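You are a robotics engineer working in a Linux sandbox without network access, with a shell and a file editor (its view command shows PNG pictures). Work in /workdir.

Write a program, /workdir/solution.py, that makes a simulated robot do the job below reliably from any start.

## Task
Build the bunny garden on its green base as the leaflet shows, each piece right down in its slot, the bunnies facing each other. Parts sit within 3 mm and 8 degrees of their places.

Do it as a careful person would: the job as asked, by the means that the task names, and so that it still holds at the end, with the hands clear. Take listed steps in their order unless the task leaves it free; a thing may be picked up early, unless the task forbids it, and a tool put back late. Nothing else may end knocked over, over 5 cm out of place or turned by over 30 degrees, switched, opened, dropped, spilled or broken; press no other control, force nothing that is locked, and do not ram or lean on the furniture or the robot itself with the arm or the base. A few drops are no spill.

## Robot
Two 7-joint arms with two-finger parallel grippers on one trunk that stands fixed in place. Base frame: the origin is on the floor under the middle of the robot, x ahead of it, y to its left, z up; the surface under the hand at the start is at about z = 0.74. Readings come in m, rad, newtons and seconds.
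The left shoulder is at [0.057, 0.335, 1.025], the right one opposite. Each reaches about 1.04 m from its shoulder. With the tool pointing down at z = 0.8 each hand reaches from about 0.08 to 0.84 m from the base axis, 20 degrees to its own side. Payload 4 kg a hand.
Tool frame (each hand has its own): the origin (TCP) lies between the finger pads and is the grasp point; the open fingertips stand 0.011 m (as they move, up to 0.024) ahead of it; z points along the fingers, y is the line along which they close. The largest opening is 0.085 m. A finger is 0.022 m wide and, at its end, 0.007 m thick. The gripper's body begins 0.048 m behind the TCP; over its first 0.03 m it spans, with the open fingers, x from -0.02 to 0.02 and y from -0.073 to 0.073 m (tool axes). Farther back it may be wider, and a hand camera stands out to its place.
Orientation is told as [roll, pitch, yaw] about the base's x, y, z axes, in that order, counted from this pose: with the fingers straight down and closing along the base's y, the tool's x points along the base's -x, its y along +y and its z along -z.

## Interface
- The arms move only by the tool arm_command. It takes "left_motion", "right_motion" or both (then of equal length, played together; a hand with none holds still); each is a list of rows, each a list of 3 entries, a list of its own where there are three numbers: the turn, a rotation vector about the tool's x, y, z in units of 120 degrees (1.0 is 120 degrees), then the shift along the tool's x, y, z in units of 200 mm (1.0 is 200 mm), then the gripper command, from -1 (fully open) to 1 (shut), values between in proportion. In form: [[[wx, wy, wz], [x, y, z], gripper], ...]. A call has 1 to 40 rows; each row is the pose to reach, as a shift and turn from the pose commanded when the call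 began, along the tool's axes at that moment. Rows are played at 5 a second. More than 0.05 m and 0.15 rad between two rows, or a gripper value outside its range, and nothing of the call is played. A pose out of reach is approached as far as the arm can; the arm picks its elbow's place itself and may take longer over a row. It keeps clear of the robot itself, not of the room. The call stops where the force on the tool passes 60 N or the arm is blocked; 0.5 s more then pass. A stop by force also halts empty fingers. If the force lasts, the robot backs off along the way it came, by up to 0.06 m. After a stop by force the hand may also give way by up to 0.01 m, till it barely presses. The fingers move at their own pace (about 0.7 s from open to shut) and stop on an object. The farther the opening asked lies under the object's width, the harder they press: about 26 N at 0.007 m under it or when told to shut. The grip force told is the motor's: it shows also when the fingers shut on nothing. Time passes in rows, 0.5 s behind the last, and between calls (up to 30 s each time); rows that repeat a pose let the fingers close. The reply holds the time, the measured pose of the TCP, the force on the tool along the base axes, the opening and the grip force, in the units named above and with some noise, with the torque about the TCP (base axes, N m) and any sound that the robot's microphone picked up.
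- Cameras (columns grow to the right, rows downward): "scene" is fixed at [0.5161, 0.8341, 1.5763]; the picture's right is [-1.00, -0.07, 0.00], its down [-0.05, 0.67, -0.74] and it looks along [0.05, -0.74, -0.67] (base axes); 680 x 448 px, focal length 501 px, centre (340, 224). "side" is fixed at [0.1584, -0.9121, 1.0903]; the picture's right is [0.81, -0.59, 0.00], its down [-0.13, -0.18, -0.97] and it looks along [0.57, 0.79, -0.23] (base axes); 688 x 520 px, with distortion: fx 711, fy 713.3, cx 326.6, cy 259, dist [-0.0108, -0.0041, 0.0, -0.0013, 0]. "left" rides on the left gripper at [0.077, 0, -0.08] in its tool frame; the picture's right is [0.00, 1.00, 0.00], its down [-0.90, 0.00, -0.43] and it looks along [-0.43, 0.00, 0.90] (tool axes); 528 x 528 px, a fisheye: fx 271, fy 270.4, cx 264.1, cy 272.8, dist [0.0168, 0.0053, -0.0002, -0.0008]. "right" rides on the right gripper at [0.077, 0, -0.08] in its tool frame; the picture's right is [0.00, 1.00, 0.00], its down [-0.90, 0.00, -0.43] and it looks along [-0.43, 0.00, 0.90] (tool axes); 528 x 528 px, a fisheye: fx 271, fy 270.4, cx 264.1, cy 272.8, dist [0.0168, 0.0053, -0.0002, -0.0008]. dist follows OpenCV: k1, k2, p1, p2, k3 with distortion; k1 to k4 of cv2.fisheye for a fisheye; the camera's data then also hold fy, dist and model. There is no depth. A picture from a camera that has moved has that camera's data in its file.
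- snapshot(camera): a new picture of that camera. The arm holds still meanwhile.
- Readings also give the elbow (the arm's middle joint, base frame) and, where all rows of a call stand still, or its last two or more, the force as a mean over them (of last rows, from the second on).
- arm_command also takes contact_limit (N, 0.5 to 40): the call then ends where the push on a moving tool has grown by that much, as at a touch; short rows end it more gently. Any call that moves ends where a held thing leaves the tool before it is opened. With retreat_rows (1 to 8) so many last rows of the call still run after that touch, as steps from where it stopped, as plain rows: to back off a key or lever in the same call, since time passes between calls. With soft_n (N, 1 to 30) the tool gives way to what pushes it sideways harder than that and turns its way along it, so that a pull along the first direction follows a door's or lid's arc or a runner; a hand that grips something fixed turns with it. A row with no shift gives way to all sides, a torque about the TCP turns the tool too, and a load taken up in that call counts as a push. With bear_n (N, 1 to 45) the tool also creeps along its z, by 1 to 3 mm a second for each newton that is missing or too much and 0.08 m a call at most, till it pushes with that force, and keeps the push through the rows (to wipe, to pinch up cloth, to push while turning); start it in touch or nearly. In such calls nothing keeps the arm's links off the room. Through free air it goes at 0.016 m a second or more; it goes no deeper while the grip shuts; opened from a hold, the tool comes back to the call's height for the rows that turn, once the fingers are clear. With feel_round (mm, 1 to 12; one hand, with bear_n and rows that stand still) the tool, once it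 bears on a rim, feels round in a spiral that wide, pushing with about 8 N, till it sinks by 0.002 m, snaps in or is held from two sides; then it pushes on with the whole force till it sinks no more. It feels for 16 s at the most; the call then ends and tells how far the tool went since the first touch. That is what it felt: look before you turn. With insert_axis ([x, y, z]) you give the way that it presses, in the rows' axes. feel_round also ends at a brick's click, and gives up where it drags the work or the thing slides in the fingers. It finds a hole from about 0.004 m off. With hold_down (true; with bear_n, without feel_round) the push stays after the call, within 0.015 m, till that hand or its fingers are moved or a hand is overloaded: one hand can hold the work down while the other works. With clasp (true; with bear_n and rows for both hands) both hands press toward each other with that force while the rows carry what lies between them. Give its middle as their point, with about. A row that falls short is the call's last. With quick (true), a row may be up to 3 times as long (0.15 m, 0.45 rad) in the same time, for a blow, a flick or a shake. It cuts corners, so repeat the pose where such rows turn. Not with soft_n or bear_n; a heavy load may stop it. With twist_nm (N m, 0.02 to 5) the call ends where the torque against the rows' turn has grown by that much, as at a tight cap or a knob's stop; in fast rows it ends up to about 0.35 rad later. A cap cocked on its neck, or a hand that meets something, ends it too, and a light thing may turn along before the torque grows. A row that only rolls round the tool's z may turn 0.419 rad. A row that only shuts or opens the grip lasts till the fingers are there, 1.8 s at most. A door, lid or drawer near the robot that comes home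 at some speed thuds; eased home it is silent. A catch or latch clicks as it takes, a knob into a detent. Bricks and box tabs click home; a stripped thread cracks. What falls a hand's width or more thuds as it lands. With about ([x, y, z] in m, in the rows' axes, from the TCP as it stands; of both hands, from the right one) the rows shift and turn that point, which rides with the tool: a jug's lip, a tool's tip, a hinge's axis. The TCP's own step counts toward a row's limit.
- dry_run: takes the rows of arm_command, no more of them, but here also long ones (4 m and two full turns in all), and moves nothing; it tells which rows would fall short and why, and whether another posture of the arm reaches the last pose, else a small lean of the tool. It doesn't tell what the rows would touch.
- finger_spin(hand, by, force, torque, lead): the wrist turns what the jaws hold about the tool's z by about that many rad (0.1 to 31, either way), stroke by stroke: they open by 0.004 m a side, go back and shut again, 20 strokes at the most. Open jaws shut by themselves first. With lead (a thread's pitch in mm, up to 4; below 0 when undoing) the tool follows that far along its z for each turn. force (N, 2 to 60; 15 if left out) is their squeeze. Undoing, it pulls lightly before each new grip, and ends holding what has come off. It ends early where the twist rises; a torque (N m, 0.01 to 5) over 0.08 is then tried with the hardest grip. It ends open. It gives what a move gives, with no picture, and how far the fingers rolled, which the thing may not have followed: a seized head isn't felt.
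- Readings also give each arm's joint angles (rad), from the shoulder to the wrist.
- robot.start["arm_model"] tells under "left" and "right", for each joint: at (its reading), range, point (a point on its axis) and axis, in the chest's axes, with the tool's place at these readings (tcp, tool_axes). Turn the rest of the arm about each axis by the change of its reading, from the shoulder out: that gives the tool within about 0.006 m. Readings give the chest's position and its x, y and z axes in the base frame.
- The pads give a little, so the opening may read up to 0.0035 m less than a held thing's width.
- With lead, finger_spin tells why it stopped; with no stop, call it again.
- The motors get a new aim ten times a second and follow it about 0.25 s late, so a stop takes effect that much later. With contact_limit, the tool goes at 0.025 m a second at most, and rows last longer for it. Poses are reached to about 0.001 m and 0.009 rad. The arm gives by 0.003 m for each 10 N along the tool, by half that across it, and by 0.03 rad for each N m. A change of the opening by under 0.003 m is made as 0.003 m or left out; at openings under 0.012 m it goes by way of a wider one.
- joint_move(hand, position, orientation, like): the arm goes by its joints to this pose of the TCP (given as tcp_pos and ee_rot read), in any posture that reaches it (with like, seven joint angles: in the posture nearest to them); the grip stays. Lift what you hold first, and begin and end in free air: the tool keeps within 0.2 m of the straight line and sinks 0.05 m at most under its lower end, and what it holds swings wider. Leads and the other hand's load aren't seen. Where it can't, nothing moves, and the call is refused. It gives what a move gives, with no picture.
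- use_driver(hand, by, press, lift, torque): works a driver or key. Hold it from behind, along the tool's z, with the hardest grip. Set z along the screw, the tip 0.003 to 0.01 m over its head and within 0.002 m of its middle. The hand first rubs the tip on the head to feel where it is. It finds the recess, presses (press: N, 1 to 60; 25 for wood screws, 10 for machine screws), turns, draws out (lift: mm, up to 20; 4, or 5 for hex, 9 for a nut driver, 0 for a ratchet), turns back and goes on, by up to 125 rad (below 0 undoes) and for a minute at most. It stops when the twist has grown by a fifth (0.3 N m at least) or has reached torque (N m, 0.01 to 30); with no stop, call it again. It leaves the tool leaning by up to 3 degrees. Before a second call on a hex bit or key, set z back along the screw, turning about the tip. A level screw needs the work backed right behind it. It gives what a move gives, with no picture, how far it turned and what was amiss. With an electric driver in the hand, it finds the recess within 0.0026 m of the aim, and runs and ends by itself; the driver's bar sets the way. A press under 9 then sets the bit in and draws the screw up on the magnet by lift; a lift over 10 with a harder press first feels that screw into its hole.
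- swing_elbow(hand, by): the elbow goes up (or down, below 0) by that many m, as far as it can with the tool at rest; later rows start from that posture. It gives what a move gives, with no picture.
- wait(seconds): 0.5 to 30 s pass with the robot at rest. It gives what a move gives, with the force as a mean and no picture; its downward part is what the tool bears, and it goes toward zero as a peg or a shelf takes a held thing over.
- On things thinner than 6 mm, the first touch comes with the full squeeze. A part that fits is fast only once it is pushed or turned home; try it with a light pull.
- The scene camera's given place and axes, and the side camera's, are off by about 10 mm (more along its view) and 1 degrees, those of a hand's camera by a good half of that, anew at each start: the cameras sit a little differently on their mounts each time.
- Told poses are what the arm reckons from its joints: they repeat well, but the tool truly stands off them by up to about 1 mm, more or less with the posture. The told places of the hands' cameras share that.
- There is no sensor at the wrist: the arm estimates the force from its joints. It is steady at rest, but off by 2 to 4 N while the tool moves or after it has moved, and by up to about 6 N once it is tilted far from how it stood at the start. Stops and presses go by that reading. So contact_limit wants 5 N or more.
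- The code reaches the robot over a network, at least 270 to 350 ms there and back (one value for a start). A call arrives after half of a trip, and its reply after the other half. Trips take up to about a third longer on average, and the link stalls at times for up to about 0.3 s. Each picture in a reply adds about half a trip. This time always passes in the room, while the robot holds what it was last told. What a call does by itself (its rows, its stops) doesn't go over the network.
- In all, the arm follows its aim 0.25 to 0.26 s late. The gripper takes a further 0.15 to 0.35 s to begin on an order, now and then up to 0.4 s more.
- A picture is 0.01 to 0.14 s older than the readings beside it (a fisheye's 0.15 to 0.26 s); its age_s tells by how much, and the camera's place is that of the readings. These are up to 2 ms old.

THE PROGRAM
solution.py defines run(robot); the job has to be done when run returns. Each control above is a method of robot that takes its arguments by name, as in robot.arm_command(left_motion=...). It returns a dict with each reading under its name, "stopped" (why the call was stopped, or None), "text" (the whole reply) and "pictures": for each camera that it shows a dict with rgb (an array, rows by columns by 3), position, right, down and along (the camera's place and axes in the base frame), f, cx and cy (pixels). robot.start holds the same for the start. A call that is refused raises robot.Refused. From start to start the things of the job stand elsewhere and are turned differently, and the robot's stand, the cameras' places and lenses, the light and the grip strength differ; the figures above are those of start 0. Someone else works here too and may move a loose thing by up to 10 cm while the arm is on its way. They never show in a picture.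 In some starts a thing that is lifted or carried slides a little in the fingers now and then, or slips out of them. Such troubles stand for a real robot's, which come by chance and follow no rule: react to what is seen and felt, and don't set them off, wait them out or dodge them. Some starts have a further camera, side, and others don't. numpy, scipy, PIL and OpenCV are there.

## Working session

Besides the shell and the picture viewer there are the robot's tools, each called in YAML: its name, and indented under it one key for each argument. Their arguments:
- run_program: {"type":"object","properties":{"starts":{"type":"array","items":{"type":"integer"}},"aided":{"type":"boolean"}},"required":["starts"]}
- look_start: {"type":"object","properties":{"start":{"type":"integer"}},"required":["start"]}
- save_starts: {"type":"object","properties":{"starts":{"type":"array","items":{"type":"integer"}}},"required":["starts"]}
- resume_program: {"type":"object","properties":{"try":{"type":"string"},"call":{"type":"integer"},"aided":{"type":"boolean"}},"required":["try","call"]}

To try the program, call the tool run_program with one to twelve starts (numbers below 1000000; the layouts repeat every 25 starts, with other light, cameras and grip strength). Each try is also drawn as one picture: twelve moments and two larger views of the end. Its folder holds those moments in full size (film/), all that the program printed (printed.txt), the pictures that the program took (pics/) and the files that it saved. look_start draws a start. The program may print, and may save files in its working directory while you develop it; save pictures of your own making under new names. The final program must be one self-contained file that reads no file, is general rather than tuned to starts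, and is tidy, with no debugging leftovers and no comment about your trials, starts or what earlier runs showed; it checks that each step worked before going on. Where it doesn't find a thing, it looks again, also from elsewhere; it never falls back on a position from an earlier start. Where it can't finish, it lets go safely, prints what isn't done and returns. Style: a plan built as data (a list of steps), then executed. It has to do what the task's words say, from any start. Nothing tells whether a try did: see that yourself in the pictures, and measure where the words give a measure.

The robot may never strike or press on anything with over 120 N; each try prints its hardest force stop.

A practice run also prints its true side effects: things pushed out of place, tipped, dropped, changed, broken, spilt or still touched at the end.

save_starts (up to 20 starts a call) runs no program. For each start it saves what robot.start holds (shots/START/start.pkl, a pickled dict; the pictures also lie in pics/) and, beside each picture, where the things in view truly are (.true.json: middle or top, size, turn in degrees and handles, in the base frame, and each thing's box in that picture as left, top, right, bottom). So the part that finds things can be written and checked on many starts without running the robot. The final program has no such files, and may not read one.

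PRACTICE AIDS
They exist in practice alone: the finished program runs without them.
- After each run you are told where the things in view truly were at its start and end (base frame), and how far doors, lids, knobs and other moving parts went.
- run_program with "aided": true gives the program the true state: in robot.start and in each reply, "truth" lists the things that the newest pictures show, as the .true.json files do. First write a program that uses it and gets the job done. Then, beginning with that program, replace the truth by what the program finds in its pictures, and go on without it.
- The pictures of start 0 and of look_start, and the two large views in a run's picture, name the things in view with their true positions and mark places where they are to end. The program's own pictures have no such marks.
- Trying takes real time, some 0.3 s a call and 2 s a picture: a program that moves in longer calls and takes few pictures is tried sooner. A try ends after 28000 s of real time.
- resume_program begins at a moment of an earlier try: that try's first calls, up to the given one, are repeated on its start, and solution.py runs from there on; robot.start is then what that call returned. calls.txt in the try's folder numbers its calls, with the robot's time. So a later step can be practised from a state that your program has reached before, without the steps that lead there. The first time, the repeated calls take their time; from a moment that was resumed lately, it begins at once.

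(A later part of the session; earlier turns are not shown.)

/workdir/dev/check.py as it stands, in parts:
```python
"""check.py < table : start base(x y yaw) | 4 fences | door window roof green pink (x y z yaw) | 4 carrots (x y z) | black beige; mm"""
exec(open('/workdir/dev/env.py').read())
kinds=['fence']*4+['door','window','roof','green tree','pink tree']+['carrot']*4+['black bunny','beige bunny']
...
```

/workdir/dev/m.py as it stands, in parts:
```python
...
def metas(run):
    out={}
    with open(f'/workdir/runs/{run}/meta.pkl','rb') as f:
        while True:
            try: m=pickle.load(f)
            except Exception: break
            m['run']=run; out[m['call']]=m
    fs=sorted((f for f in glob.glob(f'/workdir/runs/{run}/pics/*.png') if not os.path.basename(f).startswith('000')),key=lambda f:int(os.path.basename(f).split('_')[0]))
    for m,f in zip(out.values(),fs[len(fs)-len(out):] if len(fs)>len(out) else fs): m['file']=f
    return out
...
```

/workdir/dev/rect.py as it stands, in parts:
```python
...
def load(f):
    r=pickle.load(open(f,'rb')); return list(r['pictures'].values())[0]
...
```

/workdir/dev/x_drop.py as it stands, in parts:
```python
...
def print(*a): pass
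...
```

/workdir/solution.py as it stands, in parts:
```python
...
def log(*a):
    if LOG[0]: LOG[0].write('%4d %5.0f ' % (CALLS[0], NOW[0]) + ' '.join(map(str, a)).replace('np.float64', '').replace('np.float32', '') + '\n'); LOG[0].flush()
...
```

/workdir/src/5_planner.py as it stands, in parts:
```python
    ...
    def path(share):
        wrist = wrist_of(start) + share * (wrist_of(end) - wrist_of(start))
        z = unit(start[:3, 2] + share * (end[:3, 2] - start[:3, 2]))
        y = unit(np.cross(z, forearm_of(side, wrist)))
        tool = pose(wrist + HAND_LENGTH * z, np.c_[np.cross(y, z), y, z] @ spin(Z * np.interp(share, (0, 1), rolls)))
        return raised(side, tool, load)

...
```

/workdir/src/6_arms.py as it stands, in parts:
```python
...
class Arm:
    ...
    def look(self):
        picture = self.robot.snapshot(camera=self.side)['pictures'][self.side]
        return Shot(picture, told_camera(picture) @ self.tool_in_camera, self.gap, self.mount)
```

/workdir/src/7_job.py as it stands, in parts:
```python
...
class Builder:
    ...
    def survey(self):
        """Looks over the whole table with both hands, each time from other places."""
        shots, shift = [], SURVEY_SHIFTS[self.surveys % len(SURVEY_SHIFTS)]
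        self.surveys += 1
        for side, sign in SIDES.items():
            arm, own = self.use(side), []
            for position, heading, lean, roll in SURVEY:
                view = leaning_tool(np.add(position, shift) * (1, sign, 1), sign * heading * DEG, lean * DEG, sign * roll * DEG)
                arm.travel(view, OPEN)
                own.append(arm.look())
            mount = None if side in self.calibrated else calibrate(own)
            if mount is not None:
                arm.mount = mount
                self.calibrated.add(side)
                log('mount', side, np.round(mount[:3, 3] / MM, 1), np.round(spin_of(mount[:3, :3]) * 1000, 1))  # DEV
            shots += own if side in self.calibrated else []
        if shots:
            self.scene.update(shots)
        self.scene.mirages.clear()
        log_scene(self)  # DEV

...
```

run_program:
  starts: [69,67,59,71]
  aided: true

```text
start 69: the program ran to its end; ended at 1210 s after 640 calls; force stops 0; side effects: none; picture: runs/027_start69/film.png
truly, at the start (base frame, m): garden base middle [0.606, -0.028, 0.75], turned -162.0 degrees; picket fence middle [0.573, 0.333, 0.771], turned -91.0 degrees; picket fence middle [0.617, 0.332, 0.771], turned -91.0 degrees; picket fence middle [0.661, 0.331, 0.771], turned -91.0 degrees; picket fence middle [0.705, 0.331, 0.771], turned -91.0 degrees; hutch door wall middle [0.571, 0.199, 0.782], turned -91.0 degrees; hutch window wall middle [0.615, 0.198, 0.782], turned -91.0 degrees; hutch roof middle [0.725, -0.336, 0.771], turned 169.0 degrees; green tree half middle [0.659, 0.197, 0.799], turned -91.0 degrees; pink tree half middle [0.703, 0.196, 0.799], turned -91.0 degrees; wooden carrot middle [0.561, -0.211,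 0.772], turned -91.0 degrees; wooden carrot middle [0.544, -0.244, 0.758], turned 112.0 degrees; wooden carrot middle [0.737, -0.231, 0.769], turned -178.0 degrees; wooden carrot middle [0.559, -0.361, 0.772], turned -91.0 degrees; black garden bunny middle [0.618, -0.219, 0.775], turned 31.0 degrees; beige garden bunny middle [0.64, -0.3, 0.775], turned -108.0 degrees
truly, at the end (base frame, m): garden base middle [0.606, -0.028, 0.75], turned -162.0 degrees; picket fence middle [0.682, -0.084, 0.779], turned 18.0 degrees; picket fence middle [0.577, -0.118, 0.779], turned -163.0 degrees; picket fence middle [0.72, -0.005, 0.779], turned -72.0 degrees; picket fence middle [0.499, -0.075, 0.779], turned -72.0 degrees; hutch door wall middle [0.662, -0.013, 0.79], turned 18.0 degrees; hutch window wall middle [0.676, -0.057, 0.79], turned 18.0 degrees; hutch roof middle [0.669, -0.034, 0.822], turned -162.0 degrees; green tree half middle [0.555, -0.072, 0.807], turned 18.0 degrees; pink tree half middle [0.555, -0.072, 0.807], turned -72.0 degrees; wooden carrot middle [0.609, 0.04, 0.78], turned 162.0 degrees; wooden carrot middle [0.578, 0.03, 0.78], turned 126.0 degrees; wooden carrot middle [0.673, 0.06, 0.78], turned -166.0 degrees; wooden carrot middle [0.641, 0.05, 0.78], turned -42.0 degrees; black garden bunny middle [0.645, 0.014, 0.776], turned 18.0 degrees; beige garden bunny middle [0.525, 0.002, 0.776], turned -163.0 degrees
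The bunny garden is built.

start 67: the program ran to its end; ended at 1202 s after 628 calls; force stops 0; side effects: none; picture: runs/027_start67/film.png
truly, at the start (base frame, m): garden base middle [0.614, -0.01, 0.75], turned 3.0 degrees; picket fence middle [0.561, 0.349, 0.771], turned -89.0 degrees; picket fence middle [0.605, 0.35, 0.771], turned -89.0 degrees; picket fence middle [0.649, 0.351, 0.771], turned -89.0 degrees; picket fence middle [0.693, 0.352, 0.771], turned -89.0 degrees; hutch door wall middle [0.564, 0.215, 0.782], turned -89.0 degrees; hutch window wall middle [0.608, 0.216, 0.782], turned -89.0 degrees; hutch roof middle [0.685, -0.349, 0.771], turned 91.0 degrees; green tree half middle [0.652, 0.217, 0.799], turned -89.0 degrees; pink tree half middle [0.696, 0.218, 0.799], turned -89.0 degrees; wooden carrot middle [0.486, -0.139, 0.769], turned 0.0 degrees; wooden carrot middle [0.751, -0.381, 0.769], turned -28.0 degrees; wooden carrot middle [0.531, -0.282, 0.769], turned 141.0 degrees; wooden carrot middle [0.623, -0.15, 0.769], turned -39.0 degrees; black garden bunny middle [0.579, -0.209, 0.775], turned 63.0 degrees; beige garden bunny middle [0.685, -0.176, 0.775], turned 41.0 degrees
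truly, at the end (base frame, m): garden base middle [0.614, -0.01, 0.75], turned 3.0 degrees; picket fence middle [0.555, 0.063, 0.779], turned 3.0 degrees; picket fence middle [0.666, 0.069, 0.779], turned 3.0 degrees; picket fence middle [0.498, -0.004, 0.779], turned 93.0 degrees; picket fence middle [0.729, 0.007, 0.779], turned -87.0 degrees; hutch door wall middle [0.556, -0.011, 0.79], turned 3.0 degrees; hutch window wall middle [0.554, 0.035, 0.79], turned -177.0 degrees; hutch roof middle [0.555, 0.013, 0.822], turned -177.0 degrees; green tree half middle [0.675, 0.02, 0.807], turned 3.0 degrees; pink tree half middle [0.675, 0.019, 0.807], turned -87.0 degrees; wooden carrot middle [0.528, -0.078, 0.78], turned 77.0 degrees; wooden carrot middle [0.561, -0.077, 0.78], turned -71.0 degrees; wooden carrot middle [0.626, -0.073, 0.779], turned 112.0 degrees; wooden carrot middle [0.593, -0.075, 0.78], turned -140.0 degrees; black garden bunny middle [0.566, -0.041, 0.776], turned -177.0 degrees; beige garden bunny middle [0.685, -0.061, 0.776], turned 3.0 degrees
The bunny garden is built.

start 59: the program ran to its end; ended at 1169 s after 615 calls; force stops 0; side effects: none; picture: runs/027_start59/film.png
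truly, at the start (base frame, m): garden base middle [0.68, 0.066, 0.75], turned -90.0 degrees; picket fence middle [0.575, 0.399, 0.771], turned -87.0 degrees; picket fence middle [0.619, 0.401, 0.771], turned -87.0 degrees; picket fence middle [0.663, 0.403, 0.771], turned -87.0 degrees; picket fence middle [0.707, 0.406, 0.771], turned -87.0 degrees; hutch door wall middle [0.582, 0.265, 0.782], turned -87.0 degrees; hutch window wall middle [0.625, 0.267, 0.782], turned -87.0 degrees; hutch roof middle [0.756, -0.288, 0.771], turned -5.0 degrees; green tree half middle [0.669, 0.269, 0.799], turned -87.0 degrees; pink tree half middle [0.713, 0.271, 0.799], turned -87.0 degrees; wooden carrot middle [0.683, -0.333, 0.769], turned -90.0 degrees; wooden carrot middle [0.548, -0.094, 0.769], turned -84.0 degrees; wooden carrot middle [0.682, -0.415, 0.769], turned -2.0 degrees; wooden carrot middle [0.753, -0.085, 0.769], turned 173.0 degrees; black garden bunny middle [0.653, -0.116, 0.775], turned 162.0 degrees; beige garden bunny middle [0.754, -0.148, 0.775], turned -31.0 degrees
truly, at the end (base frame, m): garden base middle [0.68, 0.066, 0.75], turned -90.0 degrees; picket fence middle [0.755, 0.122, 0.779], turned 90.0 degrees; picket fence middle [0.756, 0.011, 0.779], turned 90.0 degrees; picket fence middle [0.691, 0.182, 0.779], turned 0.0 degrees; picket fence middle [0.692, -0.05, 0.779], turned 1.0 degrees; hutch door wall middle [0.681, 0.124, 0.79], turned -90.0 degrees; hutch window wall middle [0.727, 0.124, 0.79], turned -90.0 degrees; hutch roof middle [0.704, 0.124, 0.822], turned -90.0 degrees; green tree half middle [0.706, 0.004, 0.807], turned -90.0 degrees; pink tree half middle [0.706, 0.004, 0.807], turned 0.0 degrees; wooden carrot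 middle [0.615, 0.089, 0.78], turned 3.0 degrees; wooden carrot middle [0.615, 0.122, 0.78], turned 4.0 degrees; wooden carrot middle [0.616, 0.056, 0.78], turned 43.0 degrees; wooden carrot middle [0.615, 0.156, 0.78], turned 101.0 degrees; black garden bunny middle [0.651, 0.116, 0.776], turned 90.0 degrees; beige garden bunny middle [0.626, -0.003, 0.776], turned -90.0 degrees
The bunny garden is built.

start 71: the program ran to its end; ended at 1182 s after 610 calls; force stops 0; side effects: none; picture: runs/027_start71/film.png
truly, at the start (base frame, m): garden base middle [0.645, 0.006, 0.75], turned -81.0 degrees; picket fence middle [0.556, 0.343, 0.771], turned -84.0 degrees; picket fence middle [0.599, 0.347, 0.771], turned -84.0 degrees; picket fence middle [0.643, 0.352, 0.771], turned -84.0 degrees; picket fence middle [0.687, 0.357, 0.771], turned -84.0 degrees; hutch door wall middle [0.57, 0.209, 0.782], turned -84.0 degrees; hutch window wall middle [0.614, 0.214, 0.782], turned -84.0 degrees; hutch roof middle [0.772, -0.367, 0.772], turned -137.0 degrees; green tree half middle [0.658, 0.219, 0.799], turned -84.0 degrees; pink tree half middle [0.701, 0.224, 0.799], turned -84.0 degrees; wooden carrot middle [0.602, -0.207, 0.772], turned -83.0 degrees; wooden carrot middle [0.54, -0.208, 0.769], turned -97.0 degrees; wooden carrot middle [0.655, -0.157, 0.769], turned -154.0 degrees; wooden carrot middle [0.64, -0.402, 0.769], turned 57.0 degrees; black garden bunny middle [0.69, -0.236, 0.775], turned 49.0 degrees; beige garden bunny middle [0.759, -0.255, 0.775], turned 132.0 degrees
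truly, at the end (base frame, m): garden base middle [0.645, 0.006, 0.75], turned -81.0 degrees; picket fence middle [0.711, 0.073, 0.779], turned -81.0 degrees; picket fence middle [0.729, -0.036, 0.779], turned -81.0 degrees; picket fence middle [0.638, 0.123, 0.779], turned 9.0 degrees; picket fence middle [0.675, -0.107, 0.779], turned 9.0 degrees; hutch door wall middle [0.637, 0.064, 0.79], turned -81.0 degrees; hutch window wall middle [0.683, 0.071, 0.79], turned -81.0 degrees; hutch roof middle [0.661, 0.068, 0.822], turned -81.0 degrees; green tree half middle [0.68, -0.051, 0.807], turned -81.0 degrees; pink tree half middle [0.68, -0.051, 0.807], turned 10.0 degrees; wooden carrot middle [0.583, -0.013, 0.78], turned -44.0 degrees; wooden carrot middle [0.567, 0.084, 0.78], turned -73.0 degrees; wooden carrot middle [0.572, 0.052, 0.78], turned 78.0 degrees; wooden carrot middle [0.577, 0.019, 0.78], turned 49.0 degrees; black garden bunny middle [0.608, 0.051, 0.776], turned 100.0 degrees; beige garden bunny middle [0.603, -0.07, 0.776], turned -81.0 degrees
egg: the egg is not where it was
carrot 2: the pink tree is not where it was
The bunny garden is built.
```

```bash
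cd /workdir; python - <<'E'
exec(open('/workdir/dev/env.py').read())
run='023_start69'
fs=sorted((f for f in glob.glob(f'/workdir/runs/{run}/pics/*.png') if not os.path.basename(f).startswith('000')),key=lambda f:int(os.path.basename(f).split('_')[0]))
calls=[int(l.split()[0]) for l in open(f'/workdir/runs/{run}/calls.txt') if 'snapshot' in l]
out=[]
for c,f in zip(calls,fs):
    if 110<c<330:
        j=json.load(open(f.replace('.png','.json'))); out.append('%d%s(%d,%d,%d)'%(c,'L' if 'left' in f else 'R',*np.round(np.array(j['position'])*1000)))
print(' '.join(out))
E
```

```text
114L(634,-70,1016) 115R(743,-309,941) 120R(752,-294,1004) 122R(752,-297,938) 128R(652,16,1005) 131R(652,15,1006) 132L(470,-102,993) 134R(654,14,978) 135L(470,-102,992) 138R(655,14,956) 139L(470,-102,993) 143R(658,5,1003) 144L(470,-102,992) 148L(658,120,982) 150L(658,121,965) 156L(628,-50,972) 159L(628,-50,972) 160R(622,-270,995) 162L(629,-50,963) 163R(622,-270,995) 166L(630,-49,938) 167R(622,-270,995) 171L(629,-49,982) 172R(622,-270,995) 175L(633,27,984) 177L(637,-138,992) 179L(538,-1,1004) 181L(472,-169,983) 183L(701,101,982) 185L(701,101,948) 191L(584,-164,1048) 194L(584,-164,1048) 195R(388,-28,1016) 197L(584,-164,1048) 198R(388,-28,1016) 205L(581,-154,985) 206R(388,-28,1016) 209L(581,-156,979) 210R(388,-28,1016) 213L(582,-156,979) 214R(388,-28,1016) 218L(582,-156,979) 219R(388,-28,1016) 222L(582,-154,979) 223R(388,-28,1016) 226L(584,-154,979) 227R(388,-28,1016) 231L(583,-156,979) 232R(388,-28,1016) 238L(585,-158,979) 239R(388,-28,1016) 245L(582,-155,979) 246R(388,-28,1016) 252L(585,-154,980) 253R(388,-28,1016) 259L(584,-155,980) 260R(388,-28,1016) 265L(588,-158,980) 266R(388,-28,1016) 273L(587,-154,979) 274R(388,-28,1016) 280L(591,-156,979) 281R(388,-28,1016) 295L(531,-28,986) 297L(544,133,1005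) 299L(681,41,994) 301L(638,202,986) 304R(614,132,994) 306R(615,131,954) 312R(547,-33,1058) 315R(547,-33,1058) 316L(363,-138,994) 318R(549,-33,1054) 319L(363,-138,994) 326R(549,-34,995) 327L(363,-138,994)
```

```bash
cd /workdir && cat build.sh && ./build.sh final && grep -c "log(" solution.py; wc -l solution.py; python -c "import solution; print('ok')"; diff runs/023_start59/solution.py solution.py; cat dev/check.py
```

```text
#!/bin/bash
# build.sh [final | experiment file]
cd /workdir
if [ "$1" = final ]; then cat src/[0-9]*.py | grep -v '# DEV$' > solution.py; else cat src/[0-9]*.py dev/tail.py $1 > solution.py; fi
python3 -c "import ast;ast.parse(open('solution.py').read())" && wc -l solution.py
2545 solution.py
0
2545 solution.py
ok
1773c1773
< def skeleton(side, tool):
---
> def skeleton(side, tool, elbow=None):
1776c1776
<     elbow = wrist - FOREARM * forearm_of(side, wrist)
---
>     elbow = wrist - FOREARM * forearm_of(side, wrist) if elbow is None else elbow
1781,1782c1781,1785
< def viewpoint(side, start, worker, tools, held, gripper, things, reachable):
<     """The pose from which a free hand best sees what the worker's own camera can't tell of the piece in its gripper."""
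---
> def viewpoint(side, start, elbow, tools, held, gripper, things, reachable):
>     """The pose from which a free hand best sees what the other's own camera can't tell of the piece in its gripper.
> 
>     It keeps clear of the other arm, which has its elbow at the given point and its tool at any of the given poses.
>     """
1794c1797
<     busy = cKDTree(np.vstack([skeleton(worker, tool) for tool in tools]))
---
>     busy = cKDTree(np.vstack([skeleton(OTHER_SIDE[side], tool, joint) for tool in tools for joint in (None, elbow)]))
1846a1850,1857
>     def elbow(self):
>         return np.array(self.reading[f'{self.side}_elbow'])
> 
>     @property
>     def at_home(self):
>         return apart(self.aim, self.home)[0] < 0.02
> 
>     @property
1951c1962
<         if apart(self.aim, self.home)[0] > 0.02:
---
>         if not self.at_home:
2018a2030,2040
>     def park(self, arm):
>         """Sends an arm home; if its way is blocked, the other one goes up first, or at worst home as well."""
>         other = self.arms[OTHER_SIDE[arm.side]]
>         if not arm.at_home and not arm.can_travel(arm.home):
>             other.rise()
>         try:
>             arm.park()
>         except Mishap:
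>             other.park()
>             arm.park()
> 
2021,2023c2043
<         for arm in self.arms.values():
<             if arm.side != side:
<                 arm.park()
---
>         self.park(self.arms[OTHER_SIDE[side]])
2244c2264
<         taker.park()
---
>         self.park(taker)
2262c2282
<         giver.park()
---
>         self.park(giver)
2285d2304
<         helper.park()
2287c2306
<         view = viewpoint(helper.side, helper.aim, arm.side, [tool, arm.tool], held, gripper, self.scene.things, helper.can_travel)
---
>         view = viewpoint(helper.side, helper.aim, arm.elbow, [tool, arm.tool], held, gripper, self.scene.things, helper.can_travel)
2373c2392
<         self.helper.park()
---
>         self.park(self.helper)
2420c2439
<         self.helper.park()
---
>         self.park(self.helper)
2470c2489
<         self.helper.park()
---
>         self.park(self.helper)
2506c2525
<             if apart(arm.aim, arm.home)[0] > 0.02:
---
>             if not arm.at_home:
2518c2537
<             self.attempt('clearing the hands', arm.park)
---
>             self.attempt('clearing the hands', partial(self.park, arm))
"""check.py < table : start base(x y yaw) | 4 fences | door window roof green pink (x y z yaw) | 4 carrots (x y z) | black beige; mm"""
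exec(open('/workdir/dev/env.py').read())
kinds=['fence']*4+['door','window','roof','green tree','pink tree']+['carrot']*4+['black bunny','beige bunny']
for line in sys.stdin:
    v=[float(x) for x in line.replace('|',' ').replace(',',' ').split()]
    if not v: continue
    s,base,v=int(v[0]),flat_pose(v[1]*MM,v[2]*MM,TABLE_Z,v[3]*DEG),v[4:]; out=[]; used=set()
    for k in kinds:
        n=3 if k=='carrot' else 4; p,v=v[:n],v[n:]
        st=min((st for st in make_plan() if st.kind==k),key=lambda st:np.linalg.norm(Thing(k,base@st.seat).middle/MM-p[:3])); used.add(st.name)
        per=360 if k in BUNNIES else 180
        out.append((np.linalg.norm(Thing(k,base@st.seat).middle/MM-p[:3]),0 if n==3 else abs((p[3]-yaw_of(base@st.seat)/DEG+per/2)%per-per/2),st.name))
    w=max(out); print(s,len(used),'seats; worst %.1f mm (%s), worst turn %.0f deg'%(w[0],w[2],max(o[1] for o in out)))
```

```bash
cd /workdir && sed -n 1,420p solution.py
```

```text
"""Builds the bunny garden on its green base, in the order of the leaflet.

The hand cameras are calibrated on the base, every thing is found by fitting its outline to
the pictures, and each piece is moved with a grasp that is planned for reach and clearance.
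"""
from collections import Counter
from contextlib import suppress
from dataclasses import dataclass
from functools import cached_property, lru_cache, partial, reduce
from itertools import chain, islice, product

import cv2
import numpy as np
from scipy import ndimage
from scipy.optimize import least_squares
from scipy.spatial import ConvexHull, cKDTree
from scipy.spatial.transform import Rotation

MM = 0.001
DEG = np.pi / 180
X, Y, Z = np.eye(3)
TABLE_Z = 0.74


# ---------------------------------------------------------------- geometry

def unit(v):
    return v / np.maximum(np.linalg.norm(v, axis=-1, keepdims=True), 1e-12)


def dot(a, b):
    return (a * b).sum(-1)


def pose(position=(0, 0, 0), rotation=np.eye(3)):
    matrix = np.eye(4)
    matrix[:3, :3], matrix[:3, 3] = rotation, position
    return matrix


def spin(vector):
    return Rotation.from_rotvec(vector).as_matrix()


def spin_of(rotation):
    return Rotation.from_matrix(rotation).as_rotvec()


def flat_pose(x, y, z, yaw=0.0):
    return pose((x, y, z), spin(Z * yaw))


HALF_TURN = flat_pose(0, 0, 0, np.pi)


def inverse(matrix):
    return pose(-matrix[:3, 3] @ matrix[:3, :3], matrix[:3, :3].T)


def carry(matrix, points):
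    return points @ matrix[:3, :3].T + matrix[:3, 3]


def shifted(matrix, shift):
    return pose(matrix[:3, 3] + shift, matrix[:3, :3])


def turned(matrix, vector, about):
    """The pose after a turn (a rotation vector in the outer frame) about a point."""
    rotation = spin(vector)
    return pose(about + rotation @ (matrix[:3, 3] - about), rotation @ matrix[:3, :3])


def blend(a, b, share):
    turn = spin_of(b[:3, :3] @ a[:3, :3].T)
    return pose(a[:3, 3] + (b[:3, 3] - a[:3, 3]) * share, spin(turn * share) @ a[:3, :3])


def apart(a, b):
    """Distance and angle between two poses."""
    cosine = (np.trace(a[:3, :3].T @ b[:3, :3]) - 1) / 2
    return np.linalg.norm(a[:3, 3] - b[:3, 3]), np.arccos(np.clip(cosine, -1, 1))


def turn_between(a, b):
    """The smallest turn that takes one direction to another."""
    axis = np.cross(a, b)
    return unit(axis) * np.arctan2(np.linalg.norm(axis), a @ b)


def tilt_of(matrix):
    return np.arccos(np.clip(matrix[2, 2], -1, 1))


def yaw_of(matrix):
    return np.arctan2(matrix[1, 0] - matrix[0, 1], matrix[0, 0] + matrix[1, 1])


def ramp(value, zero, one):
    return np.clip((value - zero) / (one - zero), 0, 1)


# ---------------------------------------------------------------- shapes (sizes in mm)

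def bounds(corners):
    """The middle and half the size of the box round these points, and the radius of the ball."""
    middle = (corners.min(0) + corners.max(0)) / 2
    return middle, np.ptp(corners, axis=0) / 2, np.linalg.norm(corners - middle, axis=1).max()


class Solid:
    """A convex lump of one colour."""

    def __init__(self, corners, colour):
        self.colour = colour
        self.hull = ConvexHull(np.array(corners, float) * MM)
        self.corners = self.hull.points[self.hull.vertices]
        self.planes = np.unique(self.hull.equations.round(6), axis=0).astype(np.float32)
        self.middle, self.half, self.radius = bounds(self.corners)

    def outside(self, points):
        return (points @ self.planes[:, :3].T + self.planes[:, 3]).max(-1)

    def edges(self):
        """Each edge as its two ends and the normals of its two faces."""
        hull = self.hull
        for face, others in enumerate(hull.neighbors):
            for corner, other in enumerate(others):
                normals = hull.equations[[face, other], :3]
                if other > face and normals[0] @ normals[1] < 0.9999:
                    yield (*hull.points[np.delete(hull.simplices[face], corner)], *normals)

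    @cached_property
    def wires(self):
        """The corners, and points along the long edges."""
        lines = [np.linspace(a, b, int(np.linalg.norm(b - a) / (8 * MM)) + 2)[1:-1] for a, b, *_ in self.edges()]
        return np.vstack([self.corners, *lines])

    def skin(self, step):
        for a, b, c in self.hull.points[self.hull.simplices]:
            count = int(max(np.linalg.norm([b - a, c - a, c - b], axis=1)) / step) + 1
            u, v = np.mgrid[:count + 1, :count + 1].reshape(2, -1) / count
            yield (a + np.outer(u, b - a) + np.outer(v, c - a))[u + v < 1.001]

    def entry(self, origin, rays):
        """How far each ray goes until it meets the solid."""
        offset = self.middle - origin
        distance = np.full(len(rays), np.inf)
        near = rays @ offset > np.sqrt(max(offset @ offset - self.radius ** 2, 0))
        if near.any():
            slope = rays[near].astype(np.float32) @ self.planes[:, :3].T + 1e-12
            cross = -(self.planes[:, :3] @ origin + self.planes[:, 3]).astype(np.float32) / slope
            enter = np.where(slope < 0, cross, -np.inf).max(1)
            leave = np.where(slope > 0, cross, np.inf).min(1)
            distance[near] = np.where((enter < leave) & (enter > 0), enter, np.inf)
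        return distance


class Shape:
    """Solids, and marks (outline, colour round it) on the level top of the first solid."""

    def __init__(self, solids, marks=(), step=3.0):
        self.solids, self.marks, self.step = solids, marks, step * MM
        self.corners = np.vstack([solid.corners for solid in solids])
        self.middle, self.half, self.radius = bounds(self.corners)

    def outside(self, points):
        return np.min([solid.outside(points) for solid in self.solids], axis=0)

    def nearest(self, points, limit):
        """How near the points come to the shape, up to a limit."""
        points = points[np.all(np.abs(points - self.middle) < self.half + limit, axis=1)]
        for solid in self.solids if len(points) else ():
            near = np.all(np.abs(points - solid.middle) < solid.half + max(limit, 0), axis=1)
            limit = solid.outside(points[near]).min(initial=limit)
        return limit

    @cached_property
    def wires(self):
        return np.vstack([solid.wires for solid in self.solids])

    @cached_property
    def cloud(self):
        points = np.vstack([part for solid in self.solids for part in solid.skin(self.step * 0.7)])
        points = np.vstack([self.corners, points])
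        points = points[self.outside(points) > -0.3 * MM]
        return points[np.unique(np.floor(points / (self.step * 0.8)), axis=0, return_index=True)[1]]

    @cached_property
    def edges(self):
        """Points along all edges: place, stretch, the normals of both faces, colour, is a mark."""
        lines = [(*edge, solid.colour, False) for solid in self.solids for edge in solid.edges()]
        top = self.solids[0].corners[:, 2].max()
        for outline, colour in self.marks:
            ring = np.c_[np.array(outline) * MM, np.full(len(outline), top)]
            for a, b in zip(ring, np.roll(ring, -1, axis=0)):
                lines.append((a, b, Z, unit(np.cross(Z, b - a)), colour, True))
        rows = []
        for a, b, *rest in lines:
            count = int(np.linalg.norm(b - a) / self.step) + 1
            rows += [(a + (b - a) * (k + 0.5) / count, (b - a) / count, *rest) for k in range(count)]
        place, stretch, first, second, colour, mark = map(np.array, zip(*rows))
        bare = np.all([self.outside(place + 0.3 * MM * normal) > 0 for normal in (first, second)], axis=0)
        return [column[bare | mark] for column in (place, stretch, first, second, colour, mark)]


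def circle(x, y, radius, count=20):
    angles = np.arange(count) * 2 * np.pi / count
    return np.c_[x + radius * np.cos(angles), y + radius * np.sin(angles)]


def oblong(x, y, length, width, cut=0.0):
    """A counter-clockwise rectangle, perhaps with its corners cut off."""
    a, b = length / 2, width / 2
    half = [(a, cut - b), (a, b - cut), (a - cut, b), (cut - a, b)] if cut else [(a, -b), (a, b)]
    return np.vstack([half, -np.array(half)]) + (x, y)


def prism(outline, low, high, colour):
    return Solid([(x, y, z) for x, y in outline for z in (low, high)], colour)


def board(outline, colour, thickness=6):
    return Solid([(x, y, z) for x, z in outline for y in (-thickness / 2, thickness / 2)], colour)


def lathe(profile, colour):
    return Solid([(x, y, z) for radius, z in profile for x, y in circle(0, 0, radius * 1.01, 16)], colour)


def blob(middle, radii, colour):
    rings = [(x, y, np.sin(a)) for a in np.arange(-75, 76, 25) * DEG for x, y in circle(0, 0, np.cos(a), 12)]
    return Solid(np.array(rings) * radii * 1.02 + middle, colour)


def mirrored(outline):
    return [np.array(outline, float) * (side, 1) for side in (1, -1)]


def wall_shape(colour):
    return Shape([board(np.vstack(mirrored([(30.5, 0), (32, 1.5), (32, 52), (0, 80)])), colour)])


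def fence_shape():
    picket = np.vstack(mirrored([(7, 10), (7, 48.5), (0, 58)]))
    outlines = [oblong(0, 9, 98, 18), oblong(0, 38, 96, 8)] + [picket + (x, 0) for x in range(-42, 43, 21)]
    return Shape([board(outline, 'white') for outline in outlines])


def tree_shape(colour, foot, joint):
    """A tree half; joint is the range of heights in which its two sides hang together."""
    crown = circle(0, 93.5, 19.5, 32)
    side = [[(3.9, 0), (foot - 1.5, 0), (foot, 1.5), (foot, 12), (12, 24), (3.9, 24)], oblong(7.95, 55, 8.1, 66),
            circle(19.5, 57, 14, 24), np.maximum(circle(18.5, 74, 16, 24), (3.9, 0)),
            np.maximum(crown[crown[:, 0] > 3], (3.9, 0))]
    outlines = [half for outline in side for half in mirrored(outline)]
    return Shape([board(outline, colour) for outline in outlines + [oblong(0, np.mean(joint), 9, np.ptp(joint))]])


def roof_shape():
    slabs = [board(half, 'red', 66) for half in mirrored([(0, 0), (41, -36), (43, -33.7), (0, 4)])]
    blocks = [board(half, 'wood', 38) for half in mirrored([(9.5, -8), (23, -19.8), (20.4, -22.5), (7, -10.8)])]
    return Shape(slabs + [board(oblong(0, 9, 12, 18), 'white', 66)] + blocks)


def bunny_shape(colour):
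    lumps = [((1.1, 0, 20.7), (14.5, 11.4, 12.3)), ((-9.9, 0, 32.8), (9.3, 9, 8.4)), ((14.5, 0, 21.1), (3.2, 3.2, 3.2)),
             ((-2.3, -1.5, 45.8), (4.1, 2.8, 6.2)), ((1.3, 2.5, 41.9), (5.3, 4.6, 4.8)),
             ((-7.2, 7.3, 15.2), (6.6, 4.3, 3.7)), ((-7.2, -7.3, 15.2), (6.6, 4.3, 3.7))]
    return Shape([blob(*lump, colour) for lump in lumps] + [prism(oblong(0, 0, 44, 28, 6), 0, 12, 'wood')])


def carrot_shape():
    root = lathe([(5, 9.5), (7.6, 19), (9, 27), (9, 32), (8, 36), (5, 38.5)], 'orange')
    leaf = lathe([(2, 38), (4.6, 45), (5.3, 50), (4.6, 55), (2, 58.5)], 'green')
    return Shape([root, lathe([(4, 0), (5, 1), (5, 10)], 'orange'), leaf], step=2.5)


def egg_shape():
    shell = lathe([(7.8, 12.5), (10.8, 17), (12.5, 22), (12.9, 27), (12.2, 33), (9.8, 39), (6.3, 43.3), (2, 45.7)], 'purple')
    peg = lathe([(10, 0), (11, 1), (11, 12), (10, 13)], 'wood')
    return Shape([shell, peg, lathe([(13.1, 23), (13.4, 27)], 'band')], step=2.5)


def base_shape():
    slots = [oblong(x, 75, 100, 8) for x in (-55, 55)] + [oblong(x, 11, 8, 100) for x in (-116, 116)]
    slots += [oblong(-58, y, 66, 8) for y in (1, 47)] + [circle(6, 21, 12)]
    slots += [oblong(-50, -30, 46, 30, 6.6), oblong(68, -55, 46, 30, 6.6)]
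    cross = np.array([(21, -4), (21, 4), (4, 4), (4, 16), (-4, 16), (-4, 4)])
    slots.append(np.vstack([cross, -cross]) + (62, 25))
    holes = [(circle(x, -65, 6, 12), 'soil') for x in (-90, -57, -24, 9)]
    lawn = prism(oblong(0, 0, 250, 170, 1.5), 19.9, 20, 'lawn')
    return Shape([lawn, prism(oblong(0, 0, 250, 170, 1.5), 0, 19.9, 'wood')], [(s, 'lawn') for s in slots] + holes, step=4)


SHAPES = {
    'door': wall_shape('pink'),
    'window': wall_shape('blue'),
    'roof': roof_shape(),
    'green tree': tree_shape('green', 20, (0, 57.5)),
    'pink tree': tree_shape('pink', 15, (58.5, 113)),
    'egg': egg_shape(),
    'black bunny': bunny_shape('black'),
    'beige bunny': bunny_shape('beige'),
    'fence': fence_shape(),
    'carrot': carrot_shape(),
    'base': base_shape(),
    'rack': Shape([prism(oblong(0, 0, 250, 200, 5), 0, 9, 'wood'), prism(oblong(70, 44.5, 62, 71), 9, 18, 'wood')], step=5),
    'tray': Shape([prism(oblong(0, 0, 220, 200, 5), 0, 9, 'wood')], step=5),
    'leaflet': Shape([Solid([(x, y, z) for x, z in ((0, 0), (146, 258), (148, 257), (2, 0)) for y in (-210, 210)],
                            'paper')], step=8),
}
FLAT = ('door', 'window', 'green tree', 'pink tree', 'fence')
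ROUND = ('carrot', 'egg')
BUNNIES = ('black bunny', 'beige bunny')
BOARDS = ('base', 'rack', 'tray')
FIXTURES = (*BOARDS, 'leaflet')
BASE_HEIGHT, SLOT_DEPTH, HOLE_DEPTH = 20 * MM, 10 * MM, 7 * MM
RACK_SLOTS = [(kind, flat_pose(70 * MM, y * MM, 2 * MM)) for kind, y in zip(FLAT, (-66, -22, 22, 66))]
RACK_SLOTS += [('fence', flat_pose(-64 * MM, y * MM, 2 * MM)) for y in (-66, -22, 22, 66)]


def fingertip(gap):
    """How far the fingertips stand ahead of the TCP at an opening."""
    return np.sqrt(0.0572 ** 2 - (gap / 2 - 0.0053) ** 2) - 0.0328


@lru_cache(maxsize=None)
def hand_shape(gap_mm):
    """The gripper with its wrist and camera, in the tool frame."""
    a, tip = gap_mm / 2, fingertip(gap_mm * MM) / MM
    knuckle = (65 + a / 5, -67 - a * a / 90)
    fingers = [(11, [(a, tip), (a + 6.5, tip), (a + 6.5, tip - 38), (a, tip - 38)]),
               (11, [(a + 6, tip - 6.5), (a + 12, tip - 7), (a + 13, tip - 38), (a + 6, tip - 38)]),
               (14, [(a + 0.5, tip - 38), (a + 13, tip - 33), (a + 31, tip - 42), (a + 34, tip - 49), (a + 3, tip - 52)]),
               (19, [(a + 3, tip - 52), (a + 34, tip - 49), knuckle, (knuckle[0] - 8, knuckle[1] - 14), (10, -80), (9, -48)])]
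    solids = [Solid([(x, y, z) for y, z in half for x in (-width, width)], 'hand')
              for width, outline in fingers for half in mirrored(outline)]
    solids += [Solid([(x, y, z) for y, z in np.vstack(mirrored([(24, -46), (43, -80), (40, -100)])) for x in (-20, 20)], 'hand'),
               prism(circle(0, 0, 40, 12), -200, -96, 'hand'), prism(circle(0, 0, 48, 12), -360, -200, 'hand'),
               prism(oblong(-43, 0, 28, 42), -123, -79, 'hand'), prism(oblong(56, 0, 52, 100), -166, -136, 'hand'),
               Solid([(x, y, z) for x, z in ((38, -127), (101, -103), (91, -79), (63, -92)) for y in (-17, 17)], 'hand')]
    return Shape(solids, step=6)


@dataclass(eq=False)
class Thing:
    kind: str
    pose: np.ndarray
    shape: Shape = None

    def __post_init__(self):
        self.shape = self.shape or SHAPES[self.kind]

    @property
    def middle(self):
        return carry(self.pose, self.shape.middle)


# ---------------------------------------------------------------- pictures

# Hue (degrees), saturation and brightness (the table's is 1): each rises over the first pair and falls over the second.
ANY = (-2, -1, 998, 999)
COLOURS = {
    'lawn': ((70, 85, 130, 145), (.10, .20, .75, .9), (.1, .2, 9, 10)),
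    'green': ((68, 90, 160, 175), (.25, .42, 9, 10), (.05, .12, 9, 10)),
    'soil': ((2, 10, 30, 38), (.15, .25, .65, .8), (.3, .45, 9, 10)),
    'red': ((-22, -12, 14, 22), (.25, .42, 9, 10), (.1, .2, 9, 10)),
    'pink': ((-65, -48, 3, 18), (.05, .13, .7, .85), (.15, .3, 9, 10)),
    'blue': ((170, 185, 225, 240), (.12, .25, 9, 10), (.12, .25, 9, 10)),
    'purple': ((240, 255, 300, 320), (.08, .17, 9, 10), (.04, .1, 9, 10)),
    'band': (ANY, (-2, -1, .2, .35), (.1, .2, 9, 10)),
    'orange': ((10, 18, 40, 48), (.55, .72, 9, 10), (.2, .4, 9, 10)),
    'wood': ((18, 28, 52, 66), (.08, .17, .8, .95), (.1, .25, 9, 10)),
    'beige': ((23, 27, 32, 34), (.12, .22, .68, .82), (.5, .8, 9, 10)),
    'black': (ANY, ANY, (-2, -1, .38, .62)),
    'white': (ANY, (-2, -1, .19, .29), (.3, .5, 9, 10)),
    'paper': (ANY, (-2, -1, .1, .2), (.95, 1.15, 9, 10)),
    'table': (ANY, (-2, -1, .1, .17), (.45, .6, 9, 10)),
}
WOOD_HUE = 35.3
ALIKE = {'wood': ('beige',), 'black': ('table',), 'green': ('lawn',), 'lawn': ('green',),
         'white': ('paper', 'table', 'wood'), 'band': ('table', 'wood')}
MISTAKEN_FOR = {'beige': ('orange', 'soil'), 'wood': ('beige', 'orange'), 'pink': ('red',)}


def look_up(image, pixels):
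    grid = pixels.reshape(-1, pixels.shape[-2], 2).astype(np.float32)
    values = cv2.remap(image, grid, None, cv2.INTER_LINEAR, borderMode=cv2.BORDER_REPLICATE)
    return values.reshape(pixels.shape[:-1] + image.shape[2:])


def told_camera(picture):
    axes = np.stack([picture['right'], picture['down'], picture['along']], axis=1)
    return pose(picture['position'], Rotation.from_matrix(axes).as_matrix())


def cast(origin, points, things):
    """Along the line of sight to each point: how much nearer the first thing is, its colour and its index."""
    rays = unit(points - origin)
    nearest, colours, owners = np.full(len(rays), 9.0), np.full(len(rays), 'table', 'U6'), np.full(len(rays), -1)
    for index, thing in enumerate(things):
        offset = thing.middle - origin
        near = np.flatnonzero(rays @ offset > np.sqrt(max(offset @ offset - thing.shape.radius ** 2, 0)))
        local = carry(inverse(thing.pose), origin), rays[near] @ thing.pose[:3, :3]
        for solid in thing.shape.solids if len(near) else ():
            distance = solid.entry(*local)
            first = distance < nearest[near]
            hit = near[first]
            nearest[hit], colours[hit], owners[hit] = distance[first], solid.colour, index
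    return np.linalg.norm(points - origin, axis=1) - nearest, colours, owners


class Shot:
    """A picture of a hand camera; mount is the true camera's pose in the frame of the told one."""

    def __init__(self, picture, tool, gap, mount):
        self.lens, self.told = picture, told_camera(picture)
        self.tool, self.camera = tool, self.told @ mount
        self.hand = Thing('hand', tool, Shape(hand_shape(round(gap / MM)).solids[:9]))
```

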